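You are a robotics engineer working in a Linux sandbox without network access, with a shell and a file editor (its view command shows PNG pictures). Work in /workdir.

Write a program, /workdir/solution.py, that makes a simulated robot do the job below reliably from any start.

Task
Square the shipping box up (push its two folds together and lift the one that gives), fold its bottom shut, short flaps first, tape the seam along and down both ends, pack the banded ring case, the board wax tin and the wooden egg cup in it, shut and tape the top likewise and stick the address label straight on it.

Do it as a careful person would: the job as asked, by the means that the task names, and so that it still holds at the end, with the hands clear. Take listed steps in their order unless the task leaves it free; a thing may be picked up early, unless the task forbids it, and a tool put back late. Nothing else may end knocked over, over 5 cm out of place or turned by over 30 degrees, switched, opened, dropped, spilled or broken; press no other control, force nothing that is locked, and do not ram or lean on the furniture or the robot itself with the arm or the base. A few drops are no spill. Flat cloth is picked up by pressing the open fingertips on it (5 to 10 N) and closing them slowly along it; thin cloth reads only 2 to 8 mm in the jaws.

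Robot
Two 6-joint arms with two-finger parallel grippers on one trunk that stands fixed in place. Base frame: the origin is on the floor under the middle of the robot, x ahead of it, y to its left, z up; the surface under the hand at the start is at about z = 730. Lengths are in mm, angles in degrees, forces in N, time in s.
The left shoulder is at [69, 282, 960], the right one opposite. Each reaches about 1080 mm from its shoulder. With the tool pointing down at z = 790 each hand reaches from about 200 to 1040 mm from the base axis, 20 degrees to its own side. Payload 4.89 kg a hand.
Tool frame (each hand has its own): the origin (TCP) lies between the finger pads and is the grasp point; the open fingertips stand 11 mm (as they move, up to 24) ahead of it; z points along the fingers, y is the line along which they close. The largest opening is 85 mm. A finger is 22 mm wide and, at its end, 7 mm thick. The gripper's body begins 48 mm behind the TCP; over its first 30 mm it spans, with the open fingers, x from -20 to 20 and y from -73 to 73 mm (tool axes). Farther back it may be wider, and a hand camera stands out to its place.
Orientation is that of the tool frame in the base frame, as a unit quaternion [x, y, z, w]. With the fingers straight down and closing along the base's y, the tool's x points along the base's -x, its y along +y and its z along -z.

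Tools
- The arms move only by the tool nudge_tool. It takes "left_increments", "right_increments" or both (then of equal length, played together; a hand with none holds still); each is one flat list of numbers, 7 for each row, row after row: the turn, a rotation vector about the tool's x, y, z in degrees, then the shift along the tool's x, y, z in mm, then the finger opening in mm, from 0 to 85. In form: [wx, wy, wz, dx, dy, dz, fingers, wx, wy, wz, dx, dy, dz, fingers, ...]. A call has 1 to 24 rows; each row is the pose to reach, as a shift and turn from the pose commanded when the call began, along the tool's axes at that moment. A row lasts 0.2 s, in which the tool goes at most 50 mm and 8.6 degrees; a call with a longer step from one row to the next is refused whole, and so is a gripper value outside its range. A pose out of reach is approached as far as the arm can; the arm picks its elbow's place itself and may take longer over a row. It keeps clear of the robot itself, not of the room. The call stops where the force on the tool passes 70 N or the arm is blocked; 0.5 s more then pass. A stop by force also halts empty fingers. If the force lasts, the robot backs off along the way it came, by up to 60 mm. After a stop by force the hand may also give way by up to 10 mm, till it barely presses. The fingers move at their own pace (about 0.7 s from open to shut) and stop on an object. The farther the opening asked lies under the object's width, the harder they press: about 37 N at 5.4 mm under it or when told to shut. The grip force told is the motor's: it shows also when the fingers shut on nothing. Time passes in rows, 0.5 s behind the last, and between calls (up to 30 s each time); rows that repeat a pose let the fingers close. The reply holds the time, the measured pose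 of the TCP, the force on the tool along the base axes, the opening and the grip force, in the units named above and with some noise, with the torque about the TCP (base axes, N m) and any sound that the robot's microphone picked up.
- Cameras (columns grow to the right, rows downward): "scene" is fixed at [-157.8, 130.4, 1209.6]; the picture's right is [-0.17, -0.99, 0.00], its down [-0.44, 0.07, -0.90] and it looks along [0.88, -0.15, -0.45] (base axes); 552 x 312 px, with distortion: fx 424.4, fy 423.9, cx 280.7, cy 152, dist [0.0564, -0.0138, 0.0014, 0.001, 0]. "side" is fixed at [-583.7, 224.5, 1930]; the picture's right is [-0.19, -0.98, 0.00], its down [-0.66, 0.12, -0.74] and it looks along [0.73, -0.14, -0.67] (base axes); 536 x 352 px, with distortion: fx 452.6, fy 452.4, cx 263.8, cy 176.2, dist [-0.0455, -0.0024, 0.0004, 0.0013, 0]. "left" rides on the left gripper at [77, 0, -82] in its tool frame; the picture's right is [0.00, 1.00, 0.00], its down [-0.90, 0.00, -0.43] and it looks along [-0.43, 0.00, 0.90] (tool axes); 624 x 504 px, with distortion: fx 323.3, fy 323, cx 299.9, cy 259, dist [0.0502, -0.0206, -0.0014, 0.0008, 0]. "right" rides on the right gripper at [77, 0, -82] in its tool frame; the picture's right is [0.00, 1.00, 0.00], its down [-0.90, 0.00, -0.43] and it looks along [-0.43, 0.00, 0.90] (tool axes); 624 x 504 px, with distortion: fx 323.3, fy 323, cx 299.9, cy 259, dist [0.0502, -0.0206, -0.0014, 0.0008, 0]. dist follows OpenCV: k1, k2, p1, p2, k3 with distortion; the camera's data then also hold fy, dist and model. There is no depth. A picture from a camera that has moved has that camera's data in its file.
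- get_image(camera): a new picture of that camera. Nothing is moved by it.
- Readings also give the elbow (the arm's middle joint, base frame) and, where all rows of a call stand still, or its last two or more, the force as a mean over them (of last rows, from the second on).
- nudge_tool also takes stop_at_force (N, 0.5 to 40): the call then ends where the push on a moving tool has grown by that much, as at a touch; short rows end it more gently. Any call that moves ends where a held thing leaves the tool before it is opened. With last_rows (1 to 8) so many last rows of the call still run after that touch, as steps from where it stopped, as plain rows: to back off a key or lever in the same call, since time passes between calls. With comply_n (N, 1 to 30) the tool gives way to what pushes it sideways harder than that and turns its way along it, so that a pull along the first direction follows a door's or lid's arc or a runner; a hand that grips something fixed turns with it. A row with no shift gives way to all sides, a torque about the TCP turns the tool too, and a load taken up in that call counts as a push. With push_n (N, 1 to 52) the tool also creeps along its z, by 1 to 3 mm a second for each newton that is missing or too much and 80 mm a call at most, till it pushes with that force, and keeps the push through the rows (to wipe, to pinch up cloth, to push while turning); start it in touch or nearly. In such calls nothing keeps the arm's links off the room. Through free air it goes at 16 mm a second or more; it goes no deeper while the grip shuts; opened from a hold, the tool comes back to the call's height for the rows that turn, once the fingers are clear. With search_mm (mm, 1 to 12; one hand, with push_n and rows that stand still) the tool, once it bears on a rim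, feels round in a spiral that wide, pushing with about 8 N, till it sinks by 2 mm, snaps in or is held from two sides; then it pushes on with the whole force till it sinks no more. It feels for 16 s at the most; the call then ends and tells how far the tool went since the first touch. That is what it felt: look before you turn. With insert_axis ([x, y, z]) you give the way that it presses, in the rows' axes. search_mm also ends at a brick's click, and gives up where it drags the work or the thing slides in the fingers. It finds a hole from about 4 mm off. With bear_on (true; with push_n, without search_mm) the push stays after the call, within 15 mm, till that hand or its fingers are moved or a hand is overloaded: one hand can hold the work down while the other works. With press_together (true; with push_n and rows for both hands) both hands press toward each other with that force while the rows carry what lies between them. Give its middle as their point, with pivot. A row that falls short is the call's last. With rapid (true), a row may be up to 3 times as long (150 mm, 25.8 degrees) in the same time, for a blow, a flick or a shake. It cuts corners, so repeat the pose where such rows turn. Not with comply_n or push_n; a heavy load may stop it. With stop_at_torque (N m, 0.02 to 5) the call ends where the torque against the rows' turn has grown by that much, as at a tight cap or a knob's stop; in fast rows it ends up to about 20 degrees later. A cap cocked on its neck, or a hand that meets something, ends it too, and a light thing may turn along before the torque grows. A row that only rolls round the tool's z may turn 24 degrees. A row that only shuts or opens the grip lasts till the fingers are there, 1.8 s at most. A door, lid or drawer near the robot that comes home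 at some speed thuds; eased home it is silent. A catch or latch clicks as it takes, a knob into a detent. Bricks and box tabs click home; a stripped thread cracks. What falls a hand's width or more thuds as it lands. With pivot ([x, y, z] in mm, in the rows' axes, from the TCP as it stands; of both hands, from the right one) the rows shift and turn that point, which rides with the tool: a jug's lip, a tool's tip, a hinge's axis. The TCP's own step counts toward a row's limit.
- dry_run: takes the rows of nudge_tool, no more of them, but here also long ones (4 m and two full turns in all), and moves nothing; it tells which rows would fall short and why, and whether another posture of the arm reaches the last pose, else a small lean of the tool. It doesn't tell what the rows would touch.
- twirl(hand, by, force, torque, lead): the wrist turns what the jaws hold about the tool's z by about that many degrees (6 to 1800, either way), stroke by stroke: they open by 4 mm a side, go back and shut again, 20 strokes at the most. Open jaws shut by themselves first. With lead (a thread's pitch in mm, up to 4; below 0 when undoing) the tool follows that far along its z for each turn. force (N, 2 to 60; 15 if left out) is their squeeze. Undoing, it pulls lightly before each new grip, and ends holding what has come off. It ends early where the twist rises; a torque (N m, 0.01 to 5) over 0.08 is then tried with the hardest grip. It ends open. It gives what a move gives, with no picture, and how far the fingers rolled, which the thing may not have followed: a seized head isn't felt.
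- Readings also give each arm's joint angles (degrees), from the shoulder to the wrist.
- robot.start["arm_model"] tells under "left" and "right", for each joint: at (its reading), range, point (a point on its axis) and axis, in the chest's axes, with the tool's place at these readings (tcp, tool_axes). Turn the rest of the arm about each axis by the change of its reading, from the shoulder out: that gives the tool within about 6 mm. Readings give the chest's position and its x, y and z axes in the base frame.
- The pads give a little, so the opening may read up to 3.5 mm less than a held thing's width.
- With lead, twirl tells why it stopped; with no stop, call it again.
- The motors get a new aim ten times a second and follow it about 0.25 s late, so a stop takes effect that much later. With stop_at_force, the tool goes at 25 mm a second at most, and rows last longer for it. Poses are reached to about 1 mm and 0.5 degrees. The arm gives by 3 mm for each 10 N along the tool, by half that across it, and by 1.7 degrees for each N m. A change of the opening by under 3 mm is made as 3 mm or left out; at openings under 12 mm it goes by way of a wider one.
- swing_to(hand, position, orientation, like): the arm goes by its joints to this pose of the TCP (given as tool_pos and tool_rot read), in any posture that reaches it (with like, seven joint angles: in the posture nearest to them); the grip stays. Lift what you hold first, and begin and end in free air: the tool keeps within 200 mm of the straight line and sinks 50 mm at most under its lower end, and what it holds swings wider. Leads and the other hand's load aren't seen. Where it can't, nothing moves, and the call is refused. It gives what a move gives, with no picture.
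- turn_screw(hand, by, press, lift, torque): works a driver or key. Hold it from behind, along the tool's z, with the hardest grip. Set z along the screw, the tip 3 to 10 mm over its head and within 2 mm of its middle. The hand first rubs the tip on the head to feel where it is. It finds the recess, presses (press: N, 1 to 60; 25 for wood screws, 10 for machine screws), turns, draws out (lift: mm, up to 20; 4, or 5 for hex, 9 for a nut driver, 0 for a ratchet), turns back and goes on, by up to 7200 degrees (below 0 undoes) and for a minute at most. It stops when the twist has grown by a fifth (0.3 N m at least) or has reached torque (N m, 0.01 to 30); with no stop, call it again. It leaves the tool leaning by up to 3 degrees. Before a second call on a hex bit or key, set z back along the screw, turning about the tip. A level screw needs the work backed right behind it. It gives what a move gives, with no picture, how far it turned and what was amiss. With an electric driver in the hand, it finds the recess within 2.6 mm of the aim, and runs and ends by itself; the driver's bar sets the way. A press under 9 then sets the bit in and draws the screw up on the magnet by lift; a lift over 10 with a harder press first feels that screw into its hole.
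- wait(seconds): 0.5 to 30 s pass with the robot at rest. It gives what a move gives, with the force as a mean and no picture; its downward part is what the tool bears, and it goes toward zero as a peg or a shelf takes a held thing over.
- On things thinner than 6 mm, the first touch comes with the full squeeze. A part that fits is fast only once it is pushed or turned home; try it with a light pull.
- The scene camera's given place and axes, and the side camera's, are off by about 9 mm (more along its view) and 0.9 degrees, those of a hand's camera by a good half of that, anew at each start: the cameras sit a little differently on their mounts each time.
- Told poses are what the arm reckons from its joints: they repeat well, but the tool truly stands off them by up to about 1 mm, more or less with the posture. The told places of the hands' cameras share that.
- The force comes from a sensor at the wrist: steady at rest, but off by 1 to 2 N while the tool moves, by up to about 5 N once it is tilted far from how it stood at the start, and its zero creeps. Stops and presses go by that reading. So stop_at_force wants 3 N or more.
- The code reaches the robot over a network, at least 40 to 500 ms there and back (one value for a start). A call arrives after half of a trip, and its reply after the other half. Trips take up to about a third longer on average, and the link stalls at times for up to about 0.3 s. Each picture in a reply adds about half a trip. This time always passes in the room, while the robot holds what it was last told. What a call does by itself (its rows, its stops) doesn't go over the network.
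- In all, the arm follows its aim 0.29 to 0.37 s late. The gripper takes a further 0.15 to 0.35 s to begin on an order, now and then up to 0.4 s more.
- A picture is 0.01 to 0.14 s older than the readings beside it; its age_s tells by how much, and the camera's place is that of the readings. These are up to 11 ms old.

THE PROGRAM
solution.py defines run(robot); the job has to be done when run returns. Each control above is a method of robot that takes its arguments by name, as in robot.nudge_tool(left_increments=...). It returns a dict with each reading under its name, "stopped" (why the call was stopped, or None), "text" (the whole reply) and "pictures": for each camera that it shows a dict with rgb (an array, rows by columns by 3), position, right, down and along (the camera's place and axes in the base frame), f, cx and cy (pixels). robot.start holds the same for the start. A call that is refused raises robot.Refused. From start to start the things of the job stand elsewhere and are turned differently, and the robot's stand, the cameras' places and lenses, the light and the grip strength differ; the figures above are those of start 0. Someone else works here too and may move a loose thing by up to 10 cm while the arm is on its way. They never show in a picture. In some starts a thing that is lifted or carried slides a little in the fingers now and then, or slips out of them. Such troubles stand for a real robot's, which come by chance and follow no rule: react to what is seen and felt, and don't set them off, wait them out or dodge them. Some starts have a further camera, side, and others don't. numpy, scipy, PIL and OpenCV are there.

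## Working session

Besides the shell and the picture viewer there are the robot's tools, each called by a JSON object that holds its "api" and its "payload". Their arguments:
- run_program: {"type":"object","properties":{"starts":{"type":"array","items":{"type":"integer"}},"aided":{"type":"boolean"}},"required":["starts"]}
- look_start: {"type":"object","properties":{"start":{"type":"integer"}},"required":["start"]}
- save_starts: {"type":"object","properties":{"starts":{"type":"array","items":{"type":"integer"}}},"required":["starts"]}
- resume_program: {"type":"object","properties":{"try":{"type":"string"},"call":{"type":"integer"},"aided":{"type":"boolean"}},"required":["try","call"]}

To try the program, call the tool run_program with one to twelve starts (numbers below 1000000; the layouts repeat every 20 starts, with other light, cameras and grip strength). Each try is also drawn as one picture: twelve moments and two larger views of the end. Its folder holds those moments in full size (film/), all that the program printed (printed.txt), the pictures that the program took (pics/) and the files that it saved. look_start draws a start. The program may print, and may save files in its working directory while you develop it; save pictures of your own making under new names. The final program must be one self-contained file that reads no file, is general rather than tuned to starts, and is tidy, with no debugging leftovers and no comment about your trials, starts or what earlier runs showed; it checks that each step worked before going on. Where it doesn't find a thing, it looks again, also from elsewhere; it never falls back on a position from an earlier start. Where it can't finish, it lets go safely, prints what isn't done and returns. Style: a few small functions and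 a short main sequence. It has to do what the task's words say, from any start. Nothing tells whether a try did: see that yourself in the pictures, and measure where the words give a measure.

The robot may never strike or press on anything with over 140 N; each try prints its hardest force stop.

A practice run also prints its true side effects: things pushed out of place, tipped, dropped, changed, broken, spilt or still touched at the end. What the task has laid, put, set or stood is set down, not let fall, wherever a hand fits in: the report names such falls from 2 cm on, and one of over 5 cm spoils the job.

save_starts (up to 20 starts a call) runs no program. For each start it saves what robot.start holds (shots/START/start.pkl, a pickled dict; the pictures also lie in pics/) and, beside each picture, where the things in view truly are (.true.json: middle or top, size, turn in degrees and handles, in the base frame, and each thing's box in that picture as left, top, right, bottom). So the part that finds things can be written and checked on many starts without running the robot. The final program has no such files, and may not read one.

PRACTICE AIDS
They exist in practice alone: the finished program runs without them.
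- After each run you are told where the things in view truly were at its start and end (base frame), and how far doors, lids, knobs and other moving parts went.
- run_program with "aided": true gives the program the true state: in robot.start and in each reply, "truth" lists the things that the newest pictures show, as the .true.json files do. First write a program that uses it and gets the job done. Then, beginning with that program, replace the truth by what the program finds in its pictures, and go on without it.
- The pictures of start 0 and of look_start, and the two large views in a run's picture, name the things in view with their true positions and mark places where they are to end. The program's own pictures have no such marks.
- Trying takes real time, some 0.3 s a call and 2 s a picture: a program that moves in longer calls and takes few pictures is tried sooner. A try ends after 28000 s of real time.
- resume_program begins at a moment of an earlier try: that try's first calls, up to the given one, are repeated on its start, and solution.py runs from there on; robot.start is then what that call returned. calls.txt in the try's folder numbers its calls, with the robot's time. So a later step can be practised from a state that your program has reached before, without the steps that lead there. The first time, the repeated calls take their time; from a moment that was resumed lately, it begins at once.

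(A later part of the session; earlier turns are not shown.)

```bash
cd /workdir && cat dev/p2.py
```

```text
# ---------------------------------------------------------------- vision

def oblong(x0, x1, y0, y1):
    return np.array([x0 + 1j * y0, x1 + 1j * y0, x1 + 1j * y1, x0 + 1j * y1, x0 + 1j * y0])


def ring(radius, centre=0j):
    return centre + radius * np.exp(2j * np.pi * np.arange(33) / 32)


# How well logarithmic colours match, from 0 to 1 once clipped.
TINTS = {
    "green": lambda r, g, b: (2 * g - r - b) / 0.08,
    "brown": lambda r, g, b: np.minimum((r - b - 0.1) / 0.15, (0.45 - r + g) / 0.1),
    "red": lambda r, g, b: (r - g - 0.12) / 0.15,
    "pale": lambda r, g, b: np.minimum((g - 4.4) / 0.4, (0.45 - r + b) / 0.15),
}

# Per shape: the outline's height in the thing's frame, how far to search in degrees,
# the tint inside its first line, and the lines as complex numbers.
SHAPES = {
    "bench": (0, 20, "green", [np.array([-400 + 250j, -400, 400, 400 + 250j])]),
    "flat box": (11, 180, "brown", [np.array([-157 - 108.5j, -30 - 108.5j, -30 - 112j, 158 - 112j, 158 + 112j, -30 + 112j,
                                              -30 + 108.5j, -157 + 108.5j, -157 - 108.5j]),
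                                    *[oblong(-32.5, -28, y, y + 62) for y in (-107, 45)] * 2]),
    "lying box": (68, 30, "brown", [oblong(-94, 94, -112, 112)]),
    "open box": (110, 30, "brown", [oblong(-97, 97, -67, 67)]),
    "shut box": (47, 10, "brown", [oblong(-97, 97, -68.5, 68.5)]),
    "ring case": (38, 90, "brown", [oblong(-12.5, 12.5, -25, 25), oblong(-38, 38, -25, 25)]),
    "wax tin": (29, 0, "pale", [ring(28)]),
    "egg cup": (41, 0, "red", [ring(23), ring(20.5)]),
    "label": (76, 50, "pale", [oblong(-80, 80, -31, 31)]),
    "tape gun": (55, 50, "red", [ring(37, 35 + 8.5j), ring(54, 35 + 8.5j), *[ring(12, 143.5 - 51.5j)] * 2]),
}
FOUND = 0.35
EYE = np.array([77.0, 0.0, -82.0])


def mount(offsets):
    T = shift(*offsets[:3])
    T[:3, :3] = Rotation.from_rotvec(offsets[3:], degrees=True).as_matrix()
    return T


class Shot:
    """A hand camera's picture; `offsets` is that camera's mounting error."""

    def __init__(self, picture, hand_pose, opening, offsets):
        self.rgb, self.offsets = picture["rgb"], offsets
        self.told = shift(*picture["position"])
        self.told[:3, :3] = Rotation.from_matrix(np.column_stack([picture[k] for k in ("right", "down", "along")])).as_matrix()
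        self.lens = np.array([[picture["f"], 0, picture["cx"]], [0, picture.get("fy", picture["f"]), picture["cy"]], [0, 0, 1]])
        self.dist = np.array(picture.get("dist", np.zeros(5)), float)
        self.clear = np.ones(self.rgb.shape[:2], np.float32)
        for s in (-1, 1):
            finger = [(x, s * y, z) for x in (-16, 16) for y, z in (
                (opening / 2 - 4, 3 + fingertips(opening)), (opening / 2 + 12, 3 + fingertips(opening)), (opening / 2 + 38, -22),
                (opening / 2 - 6, -30), (0, -48), (75, -48))]
            cv2.fillConvexPoly(self.clear, cv2.convexHull(self.pixels(apply(hand_pose, finger)).astype(np.int32)), 0)

    def pixels(self, points):
        p = apply(inv(self.told @ mount(self.offsets)), points)
        x, y = (np.clip(p[..., i] / np.maximum(p[..., 2], 1), -1.5, 1.5) for i in (0, 1))
        (k1, k2, p1, p2, k3), r = self.dist, x * x + y * y
        gain = 1 + r * (k1 + r * (k2 + r * k3))
        x, y = x * gain + 2 * p1 * x * y + p2 * (r + 2 * x * x), y * gain + 2 * p2 * x * y + p1 * (r + 2 * y * y)
        return np.stack([x, y], -1) * self.lens.diagonal()[:2] + self.lens[:2, 2]

    def rays(self, pixels):
        xy = cv2.undistortPoints(np.float64(pixels)[:, None], self.lens, self.dist)[:, 0]
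        rays = np.column_stack([xy, np.ones(len(xy))])
        return rays / np.linalg.norm(rays, axis=1, keepdims=True)

    def colours(self, frame, xs, ys):
        """Logarithmic colours on a grid in a frame's plane, and where the picture shows them."""
        x, y = np.meshgrid(xs, ys)
        uv = self.pixels(apply(frame, np.stack([x, y, 0 * x], -1))).astype(np.float32)
        rgb = cv2.remap(self.rgb, uv, None, cv2.INTER_LINEAR, borderMode=cv2.BORDER_REPLICATE)
        return np.log(rgb + np.float32(10)), cv2.remap(self.clear, uv, None, cv2.INTER_NEAREST)


def calibrate(shots):
    """Sets a camera's mounting error so that the rays to features that two pictures share meet."""
    sift, seen, pairs = cv2.SIFT_create(contrastThreshold=0.008), [], []
    for shot in shots:
        keys, marks = sift.detectAndCompute(cv2.cvtColor(shot.rgb, cv2.COLOR_RGB2GRAY), np.uint8(shot.clear))
        seen.append((shot.told, shot.rays(np.array([k.pt for k in keys]) - 0.25), marks))
    for (A, u, a), (B, v, b) in combinations(seen, 2):
        same = [m for m, other in cv2.BFMatcher().knnMatch(a, b, k=2) if m.distance < 0.8 * other.distance]
        pairs.append((A, u[[m.queryIdx for m in same]], B, v[[m.trainIdx for m in same]]))

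    def misses(offsets):
        result = [offsets * [0.06, 0.06, 0.06, 0.6, 0.6, 0.6]]
        for A, u, B, v in pairs:
            A, B = A @ mount(offsets), B @ mount(offsets)
            u, v, base = u @ A[:3, :3].T, v @ B[:3, :3].T, B[:3, 3] - A[:3, 3]
            normal = np.cross(u, v)
            spread = np.hypot(np.linalg.norm(np.cross(base, u), axis=1), np.linalg.norm(np.cross(base, v), axis=1))
            result.append(shots[0].lens[0, 0] * (normal @ base) / np.maximum(spread, 20))
        return np.concatenate(result)

    offsets = shots[0].offsets
    for scale in (4, 1.5, 0.5):
        offsets[:] = least_squares(misses, offsets, loss="arctan", f_scale=scale).x


def features(shots, frame, xs, ys, tint):
    """Edge directions (as doubled angles) and match of tint on a grid, as a mean over the pictures."""
    total, count = 0.0, 0.0
    for shot in shots:
        colours, clear = shot.colours(frame, xs, ys)
        colours = cv2.GaussianBlur(colours, None, 1.0)
        gx, gy = (cv2.Sobel(colours, -1, *d) / 8 for d in ((1, 0), (0, 1)))
        power = (gx * gx + gy * gy).mean(-1)
        scale = power + 0.025 * np.sqrt(power) + 1e-9
        match = np.clip(TINTS[tint](*cv2.split(colours)), 0, 1)
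        total = total + clear[..., None] * np.dstack([(gx * gx - gy * gy).mean(-1) / scale, 2 * (gx * gy).mean(-1) / scale, match - 1])
        count = count + clear[..., None]
    return total / np.maximum(count, 1)


def template(lines, yaw, grain, half):
    """What `features` should show of an outline turned by yaw."""
    lines = [line * np.exp(1j * np.radians(yaw)) / grain + half * (1 + 1j) for line in lines]
    edges = np.zeros((2 * half + 1,) * 2, complex)
    for a, b in (pair for line in lines for pair in zip(line, line[1:])):
        points = np.linspace(a, b, int(abs(b - a)) + 2)
        np.add.at(edges, (np.int32(points.imag + 0.5), np.int32(points.real + 0.5)), -(b - a) ** 2 / abs(b - a) / len(points))
    inside = cv2.fillPoly(np.zeros(edges.shape), [np.int32(np.column_stack([lines[0].real, lines[0].imag]) + 0.5)], 1)
    edges /= sum(np.abs(np.diff(line)).sum() for line in lines)
    return np.float32(np.dstack([edges.real, edges.imag, 0.4 * inside / inside.sum()]))


def match(name, shots, guess, reach, skew=0.0):
    """The best pose for a shape within `reach` mm of a guess, and its score up to 1."""
    height, swing, tint, lines = SHAPES[name]
    lines = [line - sin(skew) * line.imag for line in lines]
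    size = max(np.abs(line).max() for line in lines)
    grain = max(1.0, size / 200)
    xs, ys = (np.arange(-r - size - 20, r + size + 21, grain) for r in np.broadcast_to(reach, 2))
    field = features(shots, guess @ shift(z=height), xs, ys, tint)
    origin, yaw = np.array([xs[0], ys[0]]), 0.0
    for pool in (4, 2, 1)[0 if size > 100 else 1:]:
        half, step = int(size / grain / pool) + 2, np.degrees(grain * pool / size)
        view = cv2.resize(field, None, fx=1 / pool, fy=1 / pool, interpolation=cv2.INTER_AREA)
        scores = ((cv2.minMaxLoc(cv2.matchTemplate(view, template(lines, a, grain * pool, half), cv2.TM_CCORR))[1::2], a)
                  for a in yaw + step * np.arange(-(swing // step), swing // step + 1))
        (score, corner), yaw = max(scores)
        centre = (np.array(corner) + half + 0.5) * pool - 0.5
        position, swing = origin + centre * grain, min(swing, 2 * step)
        low = np.maximum(np.int32(centre) - (half + 3) * pool, 0)
        high = low + 2 * (half + 3) * pool + 1
        field, origin = field[low[1]:high[1], low[0]:high[0]], origin + low * grain
    return guess @ place(*position, 0, yaw), score


def overhead(eye, side, lean=-14.0):
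    """Tool pose that puts the hand's camera at a point, looking about straight down."""
    T = tool((0, 0, 0), lean, side)
    return shift(*(eye - apply(T, EYE))) @ T


class Bot(Arms):
    """The arms, their cameras, and where things were last seen."""

    def __init__(self, robot):
        super().__init__(robot)
        self.offsets = {h: np.zeros(6) for h in HANDS}
        self.places = {}
        self.skew = 0.0  # how far the box's end walls stand off square, seen from above

    def shot(self, hand):
        self.reply = {**self.reply, **self.robot.get_image(camera=hand)}
        return Shot(self.reply["pictures"][hand], self.pose(hand), self.width(hand), self.offsets[hand])

    def look(self, hand, target, offset):
        """Brings a camera to an offset from a point and aims it there, turned as suits the arm."""
        eye, now = np.add(target, offset), joints(hand, self.aim[hand])
        sight = place(*eye, np.degrees(np.arctan2(offset[1], offset[0]))) @ turn("y", np.degrees(np.arccos(unit(offset)[2])) + 180)
        views = [raised(hand, sight @ turn("z", roll) @ turn("y", 14) @ shift(*-EYE), 0) for roll in range(0, 360, 20)]
        self.fly(opening=85, **{hand: max(views, key=lambda T: 10 * min(margin(hand, T), 10) - np.abs(joints(hand, T) - now).max()
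                                          - np.linalg.norm(apply(T, EYE) - eye))})

    def look_down(self, hand, x, y, height=1130.0):
        self.look(hand, (x, y, TABLE), (0, 0, height - TABLE))

    def see(self, name, hand, guess, reach=110):
        """A shape's pose in a new picture, or None."""
        pose, score = match(name, [self.shot(hand)], guess, reach, self.skew if "box" in name else 0.0)
        return pose if score > FOUND else None

    def locate(self, name, hand):
        """Finds a thing again: from where the hand is, from above its last place, or along the bench."""
        guess = self.places[name]
        pose = self.see(name, hand, guess)
        spots = [apply(self.places["bench"], (x, 180, 0))[:2] for x in (-260, 0, 260)]
        for x, y in [guess[:2, 3]] + sorted(spots, key=lambda p: np.linalg.norm(p - guess[:2, 3])):
            if pose is None:
                self.look_down(hand, x, y)
                pose = self.see(name, hand, place(x, y, guess[2, 3], yaw_of(guess)), 220)
        if pose is None:
            raise Trouble(f"the {name} was not found")
        self.places[name] = pose
        return pose
```

```bash
cd /workdir && sed -n 1,330p dev/p3.py
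```

```text
# ---------------------------------------------------------------- finding room

# Blocks that a thing fills in its frame: from x, to x, from y, to y, top.
BLOCKS = {
    "bench": [(-400, 400, 390, 600, 60), (-400, 400, 415, 600, 130), (-400, 400, 450, 600, 200), (-400, 400, 485, 600, 265)],
    "flat box": [(-160, 160, -112, 112, 11)],
    "open box": [(-99, 99, -69, 69, 112)],
    "ring case": [(-38, 38, -25, 25, 37)],
    "wax tin": [(-26, 26, -26, 26, 28)],
    "egg cup": [(-22, 22, -22, 22, 40)],
    "label": [(-57, 62, -60, 60, 76), (-80, 80, -31, 31, 76)],
    "tape gun": [(-154, -20, -30, -9, 43), (-12, 82, -40, 57, 57), (82, 154, -63, -10, 57)],
}
WORK = shift(6, 106)  # on the bench: where the flat box is squared up


def gap(points, frame, blocks):
    """The least distance from points to blocks."""
    p = apply(inv(frame), points)
    return min(np.linalg.norm(np.maximum(0, np.maximum((x0, y0, -200) - p, p - (x1, y1, top))), axis=-1).min()
               for x0, x1, y0, y1, top in blocks)


def clearance(bot, points, apart_from):
    """The least distance from points to the things on the bench."""
    return min(gap(points, T, BLOCKS[name]) for name, T in bot.places.items() if name in BLOCKS and name != apart_from)


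def hull(T, opening):
    """Points on the gripper and its camera."""
    side = np.linspace((opening / 2 + 8, fingertips(opening)), (opening / 2 + 12, -12), 3).tolist()
    side += np.linspace((opening / 2 + 35, -28), (62 + 0.12 * opening, -80), 3).tolist()
    points = [(x, s * y, z) for x, s, (y, z) in product((-12, 0, 12), (-1, 1), side)]
    return apply(T, points + [(x, y, -86) for x, y in product((-58, 65, 98), (-20, 20))])


def ease(bot, hand, T, opening, apart_from=None):
    """How freely a hand can take a pose: the least of its clearance and thrice its joints' margin."""
    wrist = [link[:3, 3] for link in links(hand, joints(hand, T))[:3]] + [apply(T, (0, 0, -150))]
    return min(3 * margin(hand, T), clearance(bot, hull(T, opening), apart_from), clearance(bot, wrist, apart_from) - 55)


def station(bot):
    """Where the box is shut and packed: near the bench's edge, and turned so that the arms pass each other."""
    bench = bot.places["bench"]
    return bench @ place(-75 - 1.4 * max(0.0, bench[0, 3] - 660), 98, 0, 12)


def work_room(bot, point):
    """How far a point is from the space that the box and the hands need before packing."""
    work = bot.places["bench"] @ WORK
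    flat = bot.places.get("flat box", work)
    sweep = [shift(*s * (work - flat)[:3, 3]) @ flat for s in np.linspace(0, 1, 5)]
    return min(np.linalg.norm(point - work[:3, 3]) - 205,
               np.linalg.norm(point - station(bot)[:3, 3]) - 150,
               gap(point, bot.places["tape gun"], [(-110, -20, -88, 49, 0)]),
               *(gap(point, T, BLOCKS["flat box"]) for T in sweep))


def survey(bot):
    """Calibrates the hand cameras and finds the bench and everything on it."""
    views = {"left": [((560, 130, 1130), 180, -8), ((580, 60, 1130), 100, -25), ((500, 140, 1130), 260, -25), ((440, 90, 1130), 170, 8)],
             "right": [((700, -230, 1130), 180, -5), ((710, -300, 1130), 100, -25), ((620, -90, 1130), 260, -25), ((560, -150, 1130), 200, 10)]}
    bot.rest(*HANDS)
    shots = []
    for hand in HANDS:
        for view in views[hand]:
            bot.fly(**{hand: overhead(*view)})
            shots.append(bot.shot(hand))
        calibrate(shots[-len(views[hand]):])
        bot.rest(hand)
    bench, score = match("bench", shots, place(600, -200, TABLE, -45), 250)
    if score < 0.25:
        raise Trouble("the bench was not found")
    bot.places["bench"] = bench
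    areas = {"flat box": (place(0, 200, 0), (250, 180)), "label": (place(-250, 300, 0, 90), 150),
             "tape gun": (place(280, 250, 0, 100), 140), **{name: (place(0, 210, 0), (380, 190)) for name in GOODS}}
    for name, (middle, reach) in areas.items():
        bot.places[name], score = match(name, shots, bench @ middle, reach)
        if score < FOUND:
            hand = "left" if bot.places[name][1, 3] > 0 else "right"
            bot.locate(name, hand)
            bot.rest(hand)


# ---------------------------------------------------------------- the goods

# Width in the jaws, height, radius, the hand that packs it, its lean, and the grip's pose in the box.
# The jaws go in along the box and tilted, as the gripper is as wide as the opening.
GOODS = {
    "ring case": (50, 37, 45, "right", -19, place(44, -7, 13.6, -50) @ turn("x", 13)),
    "wax tin": (56, 28, 28, "left", -20, place(-45, 27, 22.3, 117) @ turn("x", 13)),
    "egg cup": (46, 40, 23, "left", -13, place(-24, -34, 5, -105)),
}


def other(hand):
    return HANDS[hand == "left"]


def holds(bot, hand, width):
    """Whether the jaws are kept apart by a thing of about that width."""
    return bot.opening[hand] + 0.8 < bot.width(hand) and -4 < bot.width(hand) - width < 2


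def best_grip(bot, name, packing):
    """The roomiest way to take a thing: its merit, the hand, the jaws' bearing and lean, and the width."""
    width, height, _, hand, lean, _ = GOODS[name]
    ways = [(side, width) for side in range(0, 360, 180 if name == "ring case" else 15)]
    if name == "ring case" and not packing:
        ways += [(90, 76), (270, 76)]
    grips = []
    for hand, lean, (side, width) in product([hand] if packing else HANDS, [lean] if packing else (-20, 0, 15), ways):
        T = bot.places[name] @ tool((0, 0, height - 12), lean, side, width)
        merit = min(15, *(ease(bot, hand, shift(z=z) @ T, min(85, width + 20), name) for z in (0, 110)))
        grips.append((merit + min(margin(hand, T), 60) / 30 - abs(joints(hand, T)[5]) / 100 - width / 20, hand, side, lean, width))
    return max(grips)


def pick(bot, name, packing):
    """Takes a thing up; returns the hand, the tool's pose relative to the thing's foot, and the width."""
    for _ in range(6):
        _, hand, side, lean, width = best_grip(bot, name, packing)
        grip = tool((0, 0, GOODS[name][1] - 12), lean, 0, width)
        expected = bot.places[name]
        bot.rest(other(hand))
        bot.fly(opening=min(85, width + 20), **{hand: raised(hand, shift(z=150) @ expected @ turn("z", side) @ grip, 0)})
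        found = bot.locate(name, hand)
        T = found @ turn("z", side) @ grip
        if max(apart(found, expected)) > 8 or apart(bot.aim[hand], T)[0] > 200:
            continue
        bot.move(**{hand: shift(z=50) @ T}, step=25)
        if not bot.move(**{hand: T}, step=6, touch=8):
            bot.move(**{hand: T}, opening=width - 4)
            if holds(bot, hand, width):
                bot.move(**{hand: shift(z=60) @ T}, step=12)
            if holds(bot, hand, width):
                return hand, grip, width
        bot.move(**{hand: bot.aim[hand]}, opening=min(85, width + 20))
    raise Trouble(f"the {name} could not be taken")


def put(bot, name, hand, T, width, height, depth):
    """Carries a thing to the tool pose T, feeling its way down the last `depth` mm; tells whether it got there."""
    bot.fly(height, step=30, **{hand: shift(z=depth) @ T})
    if not holds(bot, hand, width):
        return False
    bot.move(**{hand: shift(z=-1) @ T}, step=5, touch=5)
    if (bot.pose(hand) - T)[2, 3] > 25:
        raise Trouble(f"the {name} met something on its way down")
    bot.move(**{hand: bot.aim[hand]}, opening=min(85, width + 6))
    bot.move(**{hand: shift(z=depth) @ T}, step=10)
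    return True


def park(bot, name):
    """Moves a thing to a free spot, where it is out of the way and easy to take."""
    bench, radius = bot.places["bench"], GOODS[name][2]
    hand, grip, width = pick(bot, name, packing=False)
    spots = [apply(bench, (x, y, 0)) for x in range(-385 + radius, 386 - radius, 15) for y in range(15 + radius, 380, 15)]
    spot = max(spots, key=lambda p: min(clearance(bot, p, name) - radius, work_room(bot, p) - radius + 25, 45)
               - apply(inv(bench), p) @ (0.02, 0.03, 0))
    T = max((place(*spot, yaw) @ grip for yaw in range(0, 360, 15)),
            key=lambda T: min(ease(bot, hand, T, width + 10, name), 20) - apart(T, bot.aim[hand])[1] / 30)
    if put(bot, name, hand, T, width, 880, 35):
        bot.places[name] = T @ inv(grip) @ turn("z", 90 if width == 76 else 0)
    bot.move(**{hand: raised(hand, bot.aim[hand], 900)})
    bot.locate(name, hand)


def make_room(bot):
    """Moves goods that lie where the box will be worked on."""
    for _ in range(7):
        names = [name for name in GOODS if work_room(bot, bot.places[name][:3, 3]) < GOODS[name][2] + 5]
        if not names:
            return
        park(bot, max(names, key=lambda name: best_grip(bot, name, False)[0]))
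    raise Trouble("no room could be made for the box")


def inside(bot, name, hand):
    """Whether a thing lies at its place in the box."""
    box = bot.places["open box"]
    goal = box @ shift(z=-47) @ GOODS[name][5]
    bot.look_down(hand, *goal[:2, 3])
    return match(name, [bot.shot(hand)], place(*goal[:2, 3], TABLE + 7, yaw_of(goal)), 35)[1] > 0.25


def pack(bot):
    for name, (*_, hand, _, goal) in GOODS.items():
        for attempt in range(4):
            if best_grip(bot, name, True)[0] < 3:
                park(bot, name)
            bot.rest(other(hand))
            box = find_box(bot, "open box", hand)
            _, grip, width = pick(bot, name, packing=True)
            if put(bot, name, hand, box @ shift(z=-47) @ goal @ grip, width, 950, 165) and inside(bot, name, hand):
                del bot.places[name]
                break
            bot.locate(name, hand)
        else:
            raise Trouble(f"the {name} did not get into the box")


# ---------------------------------------------------------------- setting the box up

def drag_flat(bot, flat, goal):
    """Slides the flat box under the right hand's fingertips."""
    T = tool(flat[:3, 3] + (0, 0, 11), 0, 180, 85)
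    bot.fly(opening=85, right=shift(z=25) @ T)
    bot.move(right=shift(z=-5) @ T, step=5)
    T = shift(*1.06 * (goal - flat)[:3, 3]) @ T
    bot.move(right=[shift(z=-5) @ T, shift(z=30) @ T], step=10)


def turn_flat(bot, flat, angle):
    """Turns the flat box between the fingertips, by as much of the angle as the arms can go."""
    first, last = (-140, -30) if angle > 0 else (-30, -140)
    quarter = min(range(0, 360, 90), key=lambda a: np.sign(angle) * (yaw_of(flat) + a - first) % 360)
    frame, half = flat @ turn("z", quarter), 111 if quarter % 180 else 159
    angle = np.sign(angle) * min(abs(angle), abs(last - yaw_of(frame)))
    beside = lambda off, z: tool((half + off, 0, z), 0, 0, 85, edge=-11)
    bot.fly(opening=85, **ends(frame, beside(10, 40)))
    bot.move(step=6, **ends(frame, beside(10, 3), beside(1.5, 3)))
    frames = [frame @ turn("z", a) for a in np.linspace(0, angle, 12)]
    bot.move(step=12, swing=5, **{h: [ends(F, beside(1.5, 3))[h][0] for F in frames] for h in HANDS})
    bot.move(step=12, **ends(frames[-1], beside(10, 3), beside(10, 40)))


def align_flat(bot):
    """Brings the flat box to the work place, its bottom flaps toward the bench's edge."""
    goal = bot.places["bench"] @ WORK
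    for _ in range(10):
        bot.rest("left")
        bot.look_down("right", *bot.places["flat box"][:2, 3])
        flat = bot.locate("flat box", "right")
        make_room(bot)
        bot.rest("left")
        angle = wrap(yaw_of(goal) - yaw_of(flat))
        if apart(flat, goal)[0] > 12:
            drag_flat(bot, flat, goal)
            bot.places["flat box"] = place(*goal[:3, 3], yaw_of(flat))
        elif abs(angle) > 6:
            turn_flat(bot, flat, angle)
        else:
            return flat
    raise Trouble("the flat box could not be lined up")


def raise_fold(bot, flat, push):
    """Pushes the folds together, `push` mm further than they yield, and swings the right one up."""
    left = lambda x, z=2, lean=0: flat @ tool((x, 0, z), lean, 180, 40)
    right = lambda x, z: flat @ tool((x, 0, z), 0, 0, 40)
    bot.fly(opening=40, left=left(-180, 40), right=right(180, 40))
    bot.move(step=6, left=[left(-180), left(-174)], right=[right(180, 2.5), right(174, 2.5)])
    arc = [(0, 1), (4, 1), (7, 0.9), (12, 0.65), (20, 0.45), (30, 0.3), (40, 0.15)]
    bot.move(step=2.5, left=[left(-174 + share * push / 2) for _, share in arc],
             right=[right(37 + 130 * cos(a) - share * push / 2, max(2.5, 130 * sin(a) - 3 - 0.2 * a)) for a, share in arc])
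    if np.linalg.norm(bot.feel("right")) > 25:
        bot.move(step=3, left=left(-174), right=[right(150, 65), right(175, 2.5)])
        return False
    bot.move(left=left(-173, 6, 22), swing=4)
    bot.move(step=8, right=[right(37 + 130 * cos(a), 130 * sin(a) - 15) for a in range(45, 96, 10)] + [right(75, 120), right(200, 90)])
    bot.move(step=20, left=left(-200, 100, 22))
    return True


def overfold(bot, flat):
    """Holds the lowest flap down and folds the walls on as far as they go, so that they spring back to square."""
    pin = lambda y, z: flat @ tool((-105, y, z), 60, -90, roll=180)
    wall = lambda a: flat @ tool((41 + 120 * cos(a) + 3 * sin(a), 0, 120 * sin(a) + 3 - 3 * cos(a)) if a >= 100
                                 else (45 + 130 * cos(a), 0, 130 * sin(a) - 10), 0, 0, 70)
    beside = {"left": flat @ tool((-230, -70, 130), 22, 180), "right": flat @ tool((200, 0, 150), 0, 0, 70)}
    bot.fly(880, opening=70, right=beside["right"])
    bot.fly(880, opening=0, left=[beside["left"], pin(-170, 80), pin(-150, 40), pin(-98, 20)])
    if not bot.move(left=pin(-98, -3), step=2, touch=5):
        raise Trouble("the lowest flap was not felt")
    bot.move(left=shift(z=-3) @ bot.aim["left"])
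    bot.move(step=20, right=flat @ tool((180, 0, 75), 0, 0, 70))
    bot.move(step=12, right=[wall(a) for a in range(35, 126, 5)])
    folded = bot.move(step=2, touch=5, right=[wall(a) for a in range(130, 146, 5)])
    bot.move(step=12, right=[wall(a) for a in range(125, 69, -5)] + [beside["right"]])
    bot.move(step=12, left=[pin(-98, 15), pin(-150, 40)])
    bot.move(left=[pin(-170, 80), beside["left"]])
    bot.rest("left")
    return folded


def find_box(bot, name, hand):
    """Finds the set-up box from above."""
    bot.look_down(hand, *bot.places[name][:2, 3], max(1130, bot.places[name][2, 3] + 360))
    return bot.locate(name, hand)


def find_opened(bot, flat):
    """Finds the opened box by its upper wall; returns its frame as a flat box, and how far its walls lean."""
    bot.look_down("right", *apply(flat, (-45, 0, 0))[:2], 1160)
    shots = [bot.shot("right")]
    (top, score), lean = max(((match("lying box", shots, flat @ shift(130 * sin(a) - 65, 0, 130 * cos(a) - 64), 110), a)
                              for a in (7, 30, 45)), key=lambda found: found[0][1])
    if score < FOUND:
        raise Trouble("the opened box was not found")
    return top @ shift(65 - 130 * sin(lean), 0, 64 - 130 * cos(lean)), lean


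def square_up(bot):
    for push in (28, 33, 36):
        flat = align_flat(bot)
        if raise_fold(bot, flat, push):
            break
    else:
        raise Trouble("the fold did not give")
    del bot.places["flat box"]
    for _ in range(3):
        folded = overfold(bot, flat)
        flat, lean = find_opened(bot, flat)
        if folded and lean < 20:
            bot.places["lying box"] = flat @ shift(-57, 0, 66)
            return
    raise Trouble("the box did not stay square")


def clamp(box, lean, *gaps, z=0.0):
    """Waypoints with the fingertips these gaps off the two end walls."""
    return ends(shift(z=z) @ box @ turn("x", lean), *(tool((98.5 + g, 0, 0), 26, 0, 50, edge=-11) for g in gaps))


def carry(bot, box, lean, way):
    """Takes the box between the hands, through the poses of the way, and lets go at the last."""
    bot.fly(opening=50, **clamp(box, lean, 30, z=90))
```

```bash
cd /workdir && sed -n 331,800p dev/p3.py
```

```text
    bot.move(step=20, **clamp(box, lean, 30))
    loose = bot.feel("left") - bot.feel("right")
    for squeeze in (2, 4, 6):
        bot.move(step=6, **clamp(box, lean, -squeeze))
        if abs((bot.feel("left") - bot.feel("right") - loose) @ box[:3, 0]) > 10:
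            break
    else:
        raise Trouble("the box was not felt between the hands")
    hold = {h: inv(box) @ bot.aim[h] for h in HANDS}
    bot.move(step=15, swing=6, **{h: [T @ hold[h] for T in way[:-1] + [shift(z=12) @ way[-1]]] for h in HANDS})
    bot.move(step=4, **{h: way[-1] @ hold[h] for h in HANDS})
    bot.move(step=6, **{h: way[-1] @ inv(box) @ p[0] for h, p in clamp(box, lean, 30).items()})


def tip_over(bot, box, height):
    """Tips the box a quarter turn about its long axis, the near side going up; its middle ends at that height."""
    def merit(*poses):
        return min(40, *(ease(bot, h, T, 50) for pose in poses for h, p in clamp(pose, 55, 0, 30).items() for T in p))

    way = lambda spot: [spot @ shift(z=z) @ turn("x", -a) for z, a in ((140, 0), (140, 30), (140, 60), (140, 90), (height, 90))]
    spots = [place(*apply(bot.places["bench"], (x, 100, 0)), yaw) for x, yaw in product((-70, -35, 0, 35), (-68, -76, -60))]
    spot = max(spots, key=lambda spot: merit(spot @ shift(z=47), *way(spot)[::2]))
    if merit(box, shift(z=90) @ box) < min(20, merit(spot @ shift(z=47))):
        start, box = box, spot @ shift(z=box[2, 3] - TABLE)
        carry(bot, start, 0, [shift(z=12) @ start, box])
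    carry(bot, box, 55, [shift(z=25) @ box, *way(spot)])
    return spot @ shift(z=height)


def line_up(bot, box):
    """Sets the open box down at the station."""
    goal = station(bot) @ shift(z=box[2, 3] - TABLE)
    carry(bot, box, 0, [shift(z=12) @ box, shift(z=2) @ goal])
    bot.rest("left")
    bot.places["open box"] = goal
    find_box(bot, "open box", "right")


def stand_bottom_up(bot):
    bot.skew = -2.6
    line_up(bot, tip_over(bot, bot.places.pop("lying box"), 111.5))


def turn_upright(bot):
    bot.skew = -bot.skew
    bot.places["lying box"] = tip_over(bot, bot.places.pop("shut box"), 68.5)
    line_up(bot, shift(z=-2) @ tip_over(bot, bot.places.pop("lying box"), 49))


# ---------------------------------------------------------------- flaps

def flap_point(hinge, angle, radius, off):
    """A point off the outer face of a flap folded in by an angle, as its distance from the middle and its height."""
    return hinge[0] - radius * sin(angle) + off * cos(angle), hinge[1] + radius * cos(angle) + off * sin(angle)


def fold_short_flaps(bot, box):
    """Creases both short flaps well past level, then centres the box again."""
    def finger(angle, off=0):
        x, z = flap_point((97, 42), angle, 42, off + 1.5 + 11 * abs(cos(angle + 35)))
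        return tool((x, 0, z), 35)

    bot.fly(opening=0, **ends(box, finger(0, 25)))
    bot.move(step=8, **ends(box, *map(finger, (*range(0, 129, 8), *range(110, 29, -20))), finger(0, 25)))
    bot.move(opening=50, **clamp(box, 0, 25))
    bot.move(step=6, **clamp(box, 0, -2, -2, 25))


def far_flap(box, angle, off=0):
    """The left hand's pose on the far long flap; once that is level, the hand lies on the near one as well."""
    y, z = flap_point((67, 45.5), angle, 40, off + 1.5)
    return box @ tool((45, 25 - y, z), 15, 0, 50, edge=11)


def hold_shut(bot, box, first):
    """Folds the far long flap on from a first angle, and holds both long flaps down."""
    bot.fly(box[2, 3] + 200, opening=50, left=shift(z=70) @ far_flap(box, first, 15))
    bot.move(left=far_flap(box, first, 15), step=15)
    free = bot.feel("left")
    bot.move(left=[far_flap(box, a) for a in range(first, 91, 5)] + [shift(z=-11) @ far_flap(box, 90)], step=6)
    if not 10 < (bot.feel("left") - free)[2] < 40:
        raise Trouble("the long flaps were not felt to lie flat")


def fold_long_flaps(bot, box):
    """Folds the long flaps over the short ones and leaves the left hand holding both down."""
    def near(angle, z):
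        y, height = flap_point((67, 45.5), angle, np.interp(angle, (20, 55, 90), (65, 64, 48)),
                               1.5 + 11 * max(0, -cos(angle + min(35, 12 + 0.46 * angle))))
        return box @ tool((-45, y, height + z), min(35, 12 + 0.46 * angle), 90)

    over_short = lambda z: box @ tool((0, -32, z), 5, -90, 85)
    bot.opening["left"] = 85
    bot.fly(box[2, 3] + 165, left=over_short(170), right=near(0, 40))
    bot.move(opening=0, right=near(0, 10))
    if not bot.move(right=near(0, -10), step=2, touch=4):
        raise Trouble("the edge of the long flap was not felt")
    bot.move(right=shift(z=-3) @ bot.aim["right"])
    bot.move(left=over_short(80), step=20)
    bot.move(left=over_short(18), step=8)
    bot.move(right=[near(a, np.interp(a, (0, 30, 65, 90), (-4, -2.5, -2.5, -5))) for a in range(0, 91, 5)], step=6)
    bot.move(left=over_short(150), step=15)
    hold_shut(bot, box, 0)
    bot.move(right=[shift(z=15) @ bot.aim["right"], box @ shift(-60, 100, 100) @ inv(box) @ bot.aim["right"]], step=15)


# ---------------------------------------------------------------- tape

GUN_WIDTH = 25
GUN_GRIP = tool((-50, -19.5, 30), 50, 180, roll=180) @ shift(z=fingertips(0))
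# The tool's pose relative to the roller's middle, with the gun upright and travelling along x.
ROLLER_GRIP = np.array([[0, -1, 0, 0], [0, 0, 1, 0], [-1, 0, 0, 0], [0, 0, 0, 1.0]]) @ shift(-141.5, 50.5, -27) @ GUN_GRIP


def take_gun(bot):
    """Takes the gun by the top of its handle; if that is too far, first draws it nearer by the handle's end."""
    for _ in range(8):
        expected = bot.places["tape gun"]
        bot.fly(880, opening=50, right=raised("right", shift(z=130) @ expected @ GUN_GRIP, 0))
        gun = bot.locate("tape gun", "right")
        back = next((b for b in (0, 30, 50, 70) if margin("right", gun @ shift(-b) @ GUN_GRIP) > 2), 90)
        T = gun @ shift(-back) @ GUN_GRIP
        if max(apart(gun, expected)) > 8 or apart(bot.aim["right"], T)[0] > 220:
            continue
        bot.move(right=raised("right", shift(z=45) @ T, 0), step=25)
        if not bot.move(right=T, step=6, touch=10):
            bot.move(right=T, opening=0)
            if back:
                bot.places["tape gun"] = shift(-0.7 * back) @ gun
                bot.move(right=shift(-0.7 * back) @ T, step=6)
            elif holds(bot, "right", GUN_WIDTH):
                bot.move(right=raised("right", shift(z=100) @ T, 0), step=15)
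                if holds(bot, "right", GUN_WIDTH):
                    return
        bot.move(right=bot.aim["right"], opening=50)
    raise Trouble("the tape gun could not be taken")


def gun_sits_well(bot):
    """Whether the gun lies in the jaws as it was taken."""
    expected = bot.pose("right") @ inv(GUN_GRIP)
    seen = bot.see("tape gun", "right", expected, 30)
    return holds(bot, "right", GUN_WIDTH) and seen is not None and apart(seen, expected)[0] < 12


def return_gun(bot):
    if holds(bot, "right", GUN_WIDTH):
        T = bot.places["tape gun"] @ GUN_GRIP
        bot.fly(step=25, right=[raised("right", shift(z=z) @ T, 0) for z in (120, 40)])
        bot.move(right=T, step=4, touch=8)
        bot.move(right=bot.aim["right"], opening=50)
        bot.move(right=raised("right", shift(z=80) @ T, 0), step=20)


class Roller:
    """Guides the gun's roller round the box; a place is (x, z, lean of the gun, lean of the face's normal)."""

    def __init__(self, bot, box):
        self.bot, self.box, self.grip, self.out, self.zero = bot, box, ROLLER_GRIP, 0.0, np.zeros(3)

    def pose(self, x, z, lean, normal, force=0.0):
        """The tool pose that presses with a force, allowing for the give of the arm and the grip."""
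        push = force * np.array([sin(normal - 7), cos(normal - 7)])
        along, across = np.array([sin(lean - 9), cos(lean - 9)]), np.array([cos(lean - 9), -sin(lean - 9)])
        dx, dz = self.out * np.array([sin(normal), cos(normal)]) - 0.4 * (push @ along) * along - 1.6 * (push @ across) * across
        return self.box @ shift(x, 0, z) @ turn("z", self.bot.skew * abs(sin(normal))) @ shift(dx, -3, dz) @ turn("y", lean) @ self.grip

    def roll(self, force, *places, step=4.0):
        self.bot.move(right=[self.pose(*p, force) for p in places], step=step, swing=4)

    def land(self, force, x, z, lean, normal):
        """Comes down on a face until the force is felt; returns the tool's pose in the box's frame."""
        give = 0.4 + 1.2 * sin(normal - lean + 9) ** 2
        for wanted in [3.0] + [force] * 6:
            self.roll(wanted, (x, z, lean, normal), step=3)
            excess = (self.bot.feel("right") - self.zero) @ self.box[:3, :3] @ (sin(normal), 0, cos(normal)) - wanted
            self.out += give * np.clip(excess, -6, 6)
            if wanted == force and abs(excess) < 1.2:
                return inv(self.box) @ self.bot.pose("right")
        raise Trouble("the roller did not find the box")


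def fetch_gun(bot, roller):
    """Brings the gun before the box's first end; if it has slipped on the way, takes it anew."""
    for _ in range(4):
        take_gun(bot)
        bot.fly(step=25, right=[roller.pose(-170, 90, -20, -90), roller.pose(-140, -12, -25, -90)])
        if gun_sits_well(bot):
            roller.zero = bot.feel("right")
            return
        return_gun(bot)
    raise Trouble("the tape gun keeps slipping")


def lay_tape(bot, box):
    """Rolls one strip up the first end, along the seam and down the other end, and cuts it off."""
    roller = Roller(bot, box)
    aside = lambda z: box @ tool((0, -56, z), 40, -90, 85, edge=11)
    fetch_gun(bot, roller)
    at_wall = roller.land(7, -110.5, -12, -25, -90)
    roller.roll(7, (-110.5, 42, -25, -90), *[(-97.5 + 13 * sin(a), 45 + 14 * cos(a), 5 + a / 3, a) for a in range(-90, -9, 10)])
    roller.out = 0.0
    on_top = roller.land(10, -94, 59, 8, 0)
    roller.roll(10, (-70, 59, 8, 0))
    bot.move(left=shift(z=10) @ bot.aim["left"], step=4)
    bot.move(left=[shift(z=20) @ bot.aim["left"], aside(75)], opening=85, step=20)
    bot.move(left=aside(37), step=5)
    roller.roll(10, (20, 59, 8, 0), (94, 59, 30, 0), step=7)
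    # The two touches tell how long the gun is in the hand and where the box stands along its length.
    roller.grip, roller.out = shift(z=(on_top @ inv(roller.grip))[2, 3] - 59) @ roller.grip, 0.0
    roller.box = box @ shift((at_wall @ inv(roller.grip))[0, 3] + 110.5)
    roller.roll(4, *[(97.5 + 13 * sin(a), 45.5 + 13.5 * cos(a), 30 + 0.37 * a, a) for a in range(10, 91, 10)])
    roller.land(7, 110.5, 41, 63, 90)
    roller.roll(7, (110.5, -12, 63, 90))
    roller.roll(0, (135, -12, 63, 90), (225, -12, 55, 90), step=7)
    bot.move(left=[aside(60), aside(90)], step=10)
    bot.move(left=box @ tool((170, -130, 110), 35, -60, 85), step=20)
    bot.rest("left")
    return_gun(bot)


def taped(bot, box):
    """Whether tape shows all along the seam and well down both ends: it is more orange than the card beside it."""
    def contrast(shot, frame, xs):
        ys = np.arange(-60.0, 61, 2)
        colours = shot.colours(frame, xs, ys)[0]
        orange = colours[..., 0] - colours[..., 2]
        return orange[abs(ys) < 10].mean(0) - orange[abs(ys) > 42].mean(0)

    seam, legs = [], []
    for hand, end in (("right", -1), ("left", 1)):
        bot.look(hand, apply(box, (98 * end, 0, 15)), box[:3, :3] @ (170 * end, 60, 175))
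        shot = bot.shot(hand)
        seam.append(contrast(shot, box @ shift(z=47), np.arange(-85.0, 86, 10)))
        legs.append(contrast(shot, box @ shift(98.5 * end) @ turn("y", -90), np.arange(8.0, 41, 8)))
    bot.rest("left")
    return min(np.max(seam, 0).min(), np.min(legs)) > 0.15


def seal(bot):
    """Shuts the upper end of the box and tapes it."""
    box = bot.places.pop("open box") @ turn("z", 180)
    fold_short_flaps(bot, box)
    fold_long_flaps(bot, box)
    for _ in range(3):
        bot.look("right", box[:3, 3], box[:3, :3] @ (-170, 60, 300))
        box = bot.see("shut box", "right", box, 20)
        if box is None:
            raise Trouble("the flaps do not look shut")
        lay_tape(bot, box)
        if taped(bot, box):
            bot.places["shut box"] = box @ turn("z", 180)
            find_box(bot, "shut box", "right")
            return
        hold_shut(bot, box, 45)
    raise Trouble("the tape did not hold")


# ---------------------------------------------------------------- label

def peel_label(bot):
    tab = lambda x, z: bot.places["label"] @ tool((x, 0, 75 + z), 50, 180, 0, 90)
    bot.look_down("left", *apply(bot.places["label"], (-70, 0, 0))[:2])
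    bot.locate("label", "left")
    bot.fly(opening=40, left=[tab(-140, 110), tab(-100, 32)])
    bot.move(left=tab(-64, 6), step=8)
    bot.move(left=tab(-64, 6), opening=0)
    bot.move(left=tab(-52, 35), step=3)
    bot.move(left=[tab(-26, 96), tab(-40, 190)], step=8)
    bot.shot("left")


def stick_label(bot):
    """Lays the label along the far top flap, clear of the tape, and presses it on."""
    top = find_box(bot, "shut box", "right") @ shift(0, 32, 47)
    bot.rest("right")
    peel_label(bot)
    held = lambda x, z: top @ tool((x, 0, z), 50, 180, 0, 90)
    press = lambda x, z: top @ tool((x, 0, z), 15, 0, 36, edge=-11)
    bot.move(left=held(15, 170), step=20, swing=5)
    bot.move(left=[held(16, 135), held(16, 126)] + [held(80 - 144 * cos(a), 144 * sin(a)) for a in (52, 42, 32, 22, 12, 3)], step=5)
    bot.fly(opening=36, right=press(68, 30))
    bot.move(right=[press(x, z) for x in (68, 40, 12) for z in (10, -4, -4, -4, 10)][:-1], step=5)
    bot.move(left=held(-64, 7), opening=20)
    bot.move(left=held(-91, 16), step=3)
    bot.move(left=[held(-150, 100), held(-200, 200)], opening=85)
    bot.move(right=[press(12, 12)] + [press(x, z) for x in (-15, -42, -70) for z in (12, -4, -4, -4, 12)], step=6)
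    bot.rest("left")
    bot.look_down("right", *top[:2, 3])
    label = bot.see("label", "right", top @ shift(z=-76), 30)
    if label is None or abs(wrap(yaw_of(label) - yaw_of(top))) > 6:
        raise Trouble("the label does not lie straight")


# ---------------------------------------------------------------- the job

def let_go(bot):
    """Sets down what the hands hold and takes them clear."""
    for hand in HANDS:
        try:
            bot.aim[hand] = bot.pose(hand)
            if bot.width(hand) > 15 and bot.opening[hand] < bot.width(hand) - 1:
                bot.move(**{hand: shift(z=TABLE + 25 - bot.aim[hand][2, 3]) @ bot.aim[hand]}, step=5, touch=5)
                bot.move(**{hand: bot.aim[hand]}, opening=min(85, bot.width(hand) + 8))
            bot.move(**{hand: shift(z=40) @ bot.aim[hand]}, step=8)
            bot.rest(hand)
        except (Trouble, bot.robot.Refused) as trouble:
            print(f"The {hand} hand could not be taken clear: {trouble}")


STEPS = [
    ("find the things", survey),
    ("square the box up", square_up),
    ("stand it bottom up", stand_bottom_up),
    ("shut and tape its bottom", seal),
    ("turn it upright", turn_upright),
    ("pack the goods", pack),
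    ("shut and tape its top", seal),
    ("stick the label on", stick_label),
]


def run(robot):
    bot = Bot(robot)
    for done, (_, step) in enumerate(STEPS):
        try:
            step(bot)
        except (Trouble, robot.Refused) as trouble:
            let_go(bot)
            print(f"Stopped: {trouble}. Not done: {', '.join(name for name, _ in STEPS[done:])}.")
            return
    bot.rest(*HANDS)
    print("The box is packed, taped and labelled.")
```

{"api": "resume_program", "payload": {"try": "049_start7", "call": 314, "aided": true}}

```text
start 7: the program ran to its end; ended at 856 s after 102 calls; force stops 0; side effects: none; picture: runs/050_start7/film.png
truly, at the start (base frame, mm): shipping box middle [640.0, 17.0, 732.0], turned -60.0 degrees; banded ring case middle [872.0, -371.0, 748.0], turned -71.0 degrees; shipping box inside top [606.0, -3.0, 798.0], turned -60.0 degrees; board wax tin middle [480.0, 115.0, 744.0], turned 84.0 degrees; wooden egg cup middle [539.0, 216.0, 750.0], turned 129.0 degrees; address label middle [680.0, 264.0, 805.0], turned -22.0 degrees; label feeder middle [681.0, 267.0, 767.0], turned -22.0 degrees; shipping box back bottom flap middle [637.0, -135.0, 740.0], turned to 0.0 degrees (shut 90.0, open 0.0); shipping box right bottom flap middle [656.0, -159.0, 734.0], turned to -0.0 degrees (shut 90.0, open 0.0); shipping box left wall middle [625.0, 43.0, 738.0], turned to 2.0 degrees (shut 90.0, open 0.0); shipping box left bottom flap middle [560.0, 5.0, 738.0], turned to 0.0 degrees (shut 90.0, open 0.0); shipping box left top flap middle [690.0, 81.0, 738.0], turned to 0.0 degrees (shut 90.0, open 0.0); shipping box back wall middle [705.0, -95.0, 740.0], turned to 178.0 degrees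 (shut 90.0, open 0.0); shipping box right wall middle [721.0, -122.0, 734.0], turned to 2.0 degrees (shut 90.0, open 0.0); shipping box front bottom flap middle [572.0, -23.0, 732.0], turned to 0.0 degrees (shut 90.0, open 0.0); shipping box front top flap middle [708.0, 57.0, 732.0], turned to 0.0 degrees (shut 90.0, open 0.0)
truly, at the end (base frame, mm): shipping box middle [680.0, -28.0, 777.0], turned -34.0 degrees; banded ring case middle [872.0, -367.0, 748.0], turned -73.0 degrees; shipping box inside top [643.0, -84.0, 738.0], turned -34.0 degrees; board wax tin middle [625.0, -38.0, 751.0], turned 15.0 degrees; wooden egg cup middle [609.0, -102.0, 756.0], turned -175.0 degrees; address label middle [680.0, 264.0, 805.0], turned -22.0 degrees; label feeder middle [681.0, 267.0, 767.0], turned -22.0 degrees; wrapping paper roll middle [796.0, 399.0, 855.0], turned -45.0 degrees; shipping box back top flap middle [625.0, -120.0, 843.0], turned to 52.5 degrees (shut 90.0, open 0.0); shipping box back wall middle [610.0, -142.0, 777.0], turned to 92.6 degrees (shut 90.0, open 0.0)
truly, parts that move: shipping box back bottom flap turns from 90 (shut) to 0 (open) degrees: 0 at the start, 0 to 90.4 on the way, 90 at the end; shipping box right bottom flap turns from 90 (shut) to 0 (open) degrees: -0 at the start, -0 to 115.3 on the way, 89.7 at the end; shipping box left wall turns from 90 (shut) to 0 (open) degrees: 2 at the start, 2 to 135 on the way, 87.4 at the end; shipping box left bottom flap turns from 90 (shut) to 0 (open) degrees: 0 at the start, -0.1 to 116.8 on the way, 89.6 at the end; shipping box left top flap turns from 90 (shut) to 0 (open) degrees: 0 at the start, 0 to 116 on the way, 88.5 at the end; shipping box back wall turns from 90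 (shut) to 0 (open) degrees: 178 at the start, 45 to 178 on the way, 92.6 at the end; shipping box right wall turns from 90 (shut) to 0 (open) degrees: 2 at the start, 2 to 135 on the way, 87.4 at the end; shipping box front bottom flap turns from 90 (shut) to 0 (open) degrees: 0 at the start, 0 to 91.9 on the way, 90 at the end
Stopped: the tape gun keeps slipping. Not done: shut and tape its top, stick the label on.
calls 416, 856 s
```

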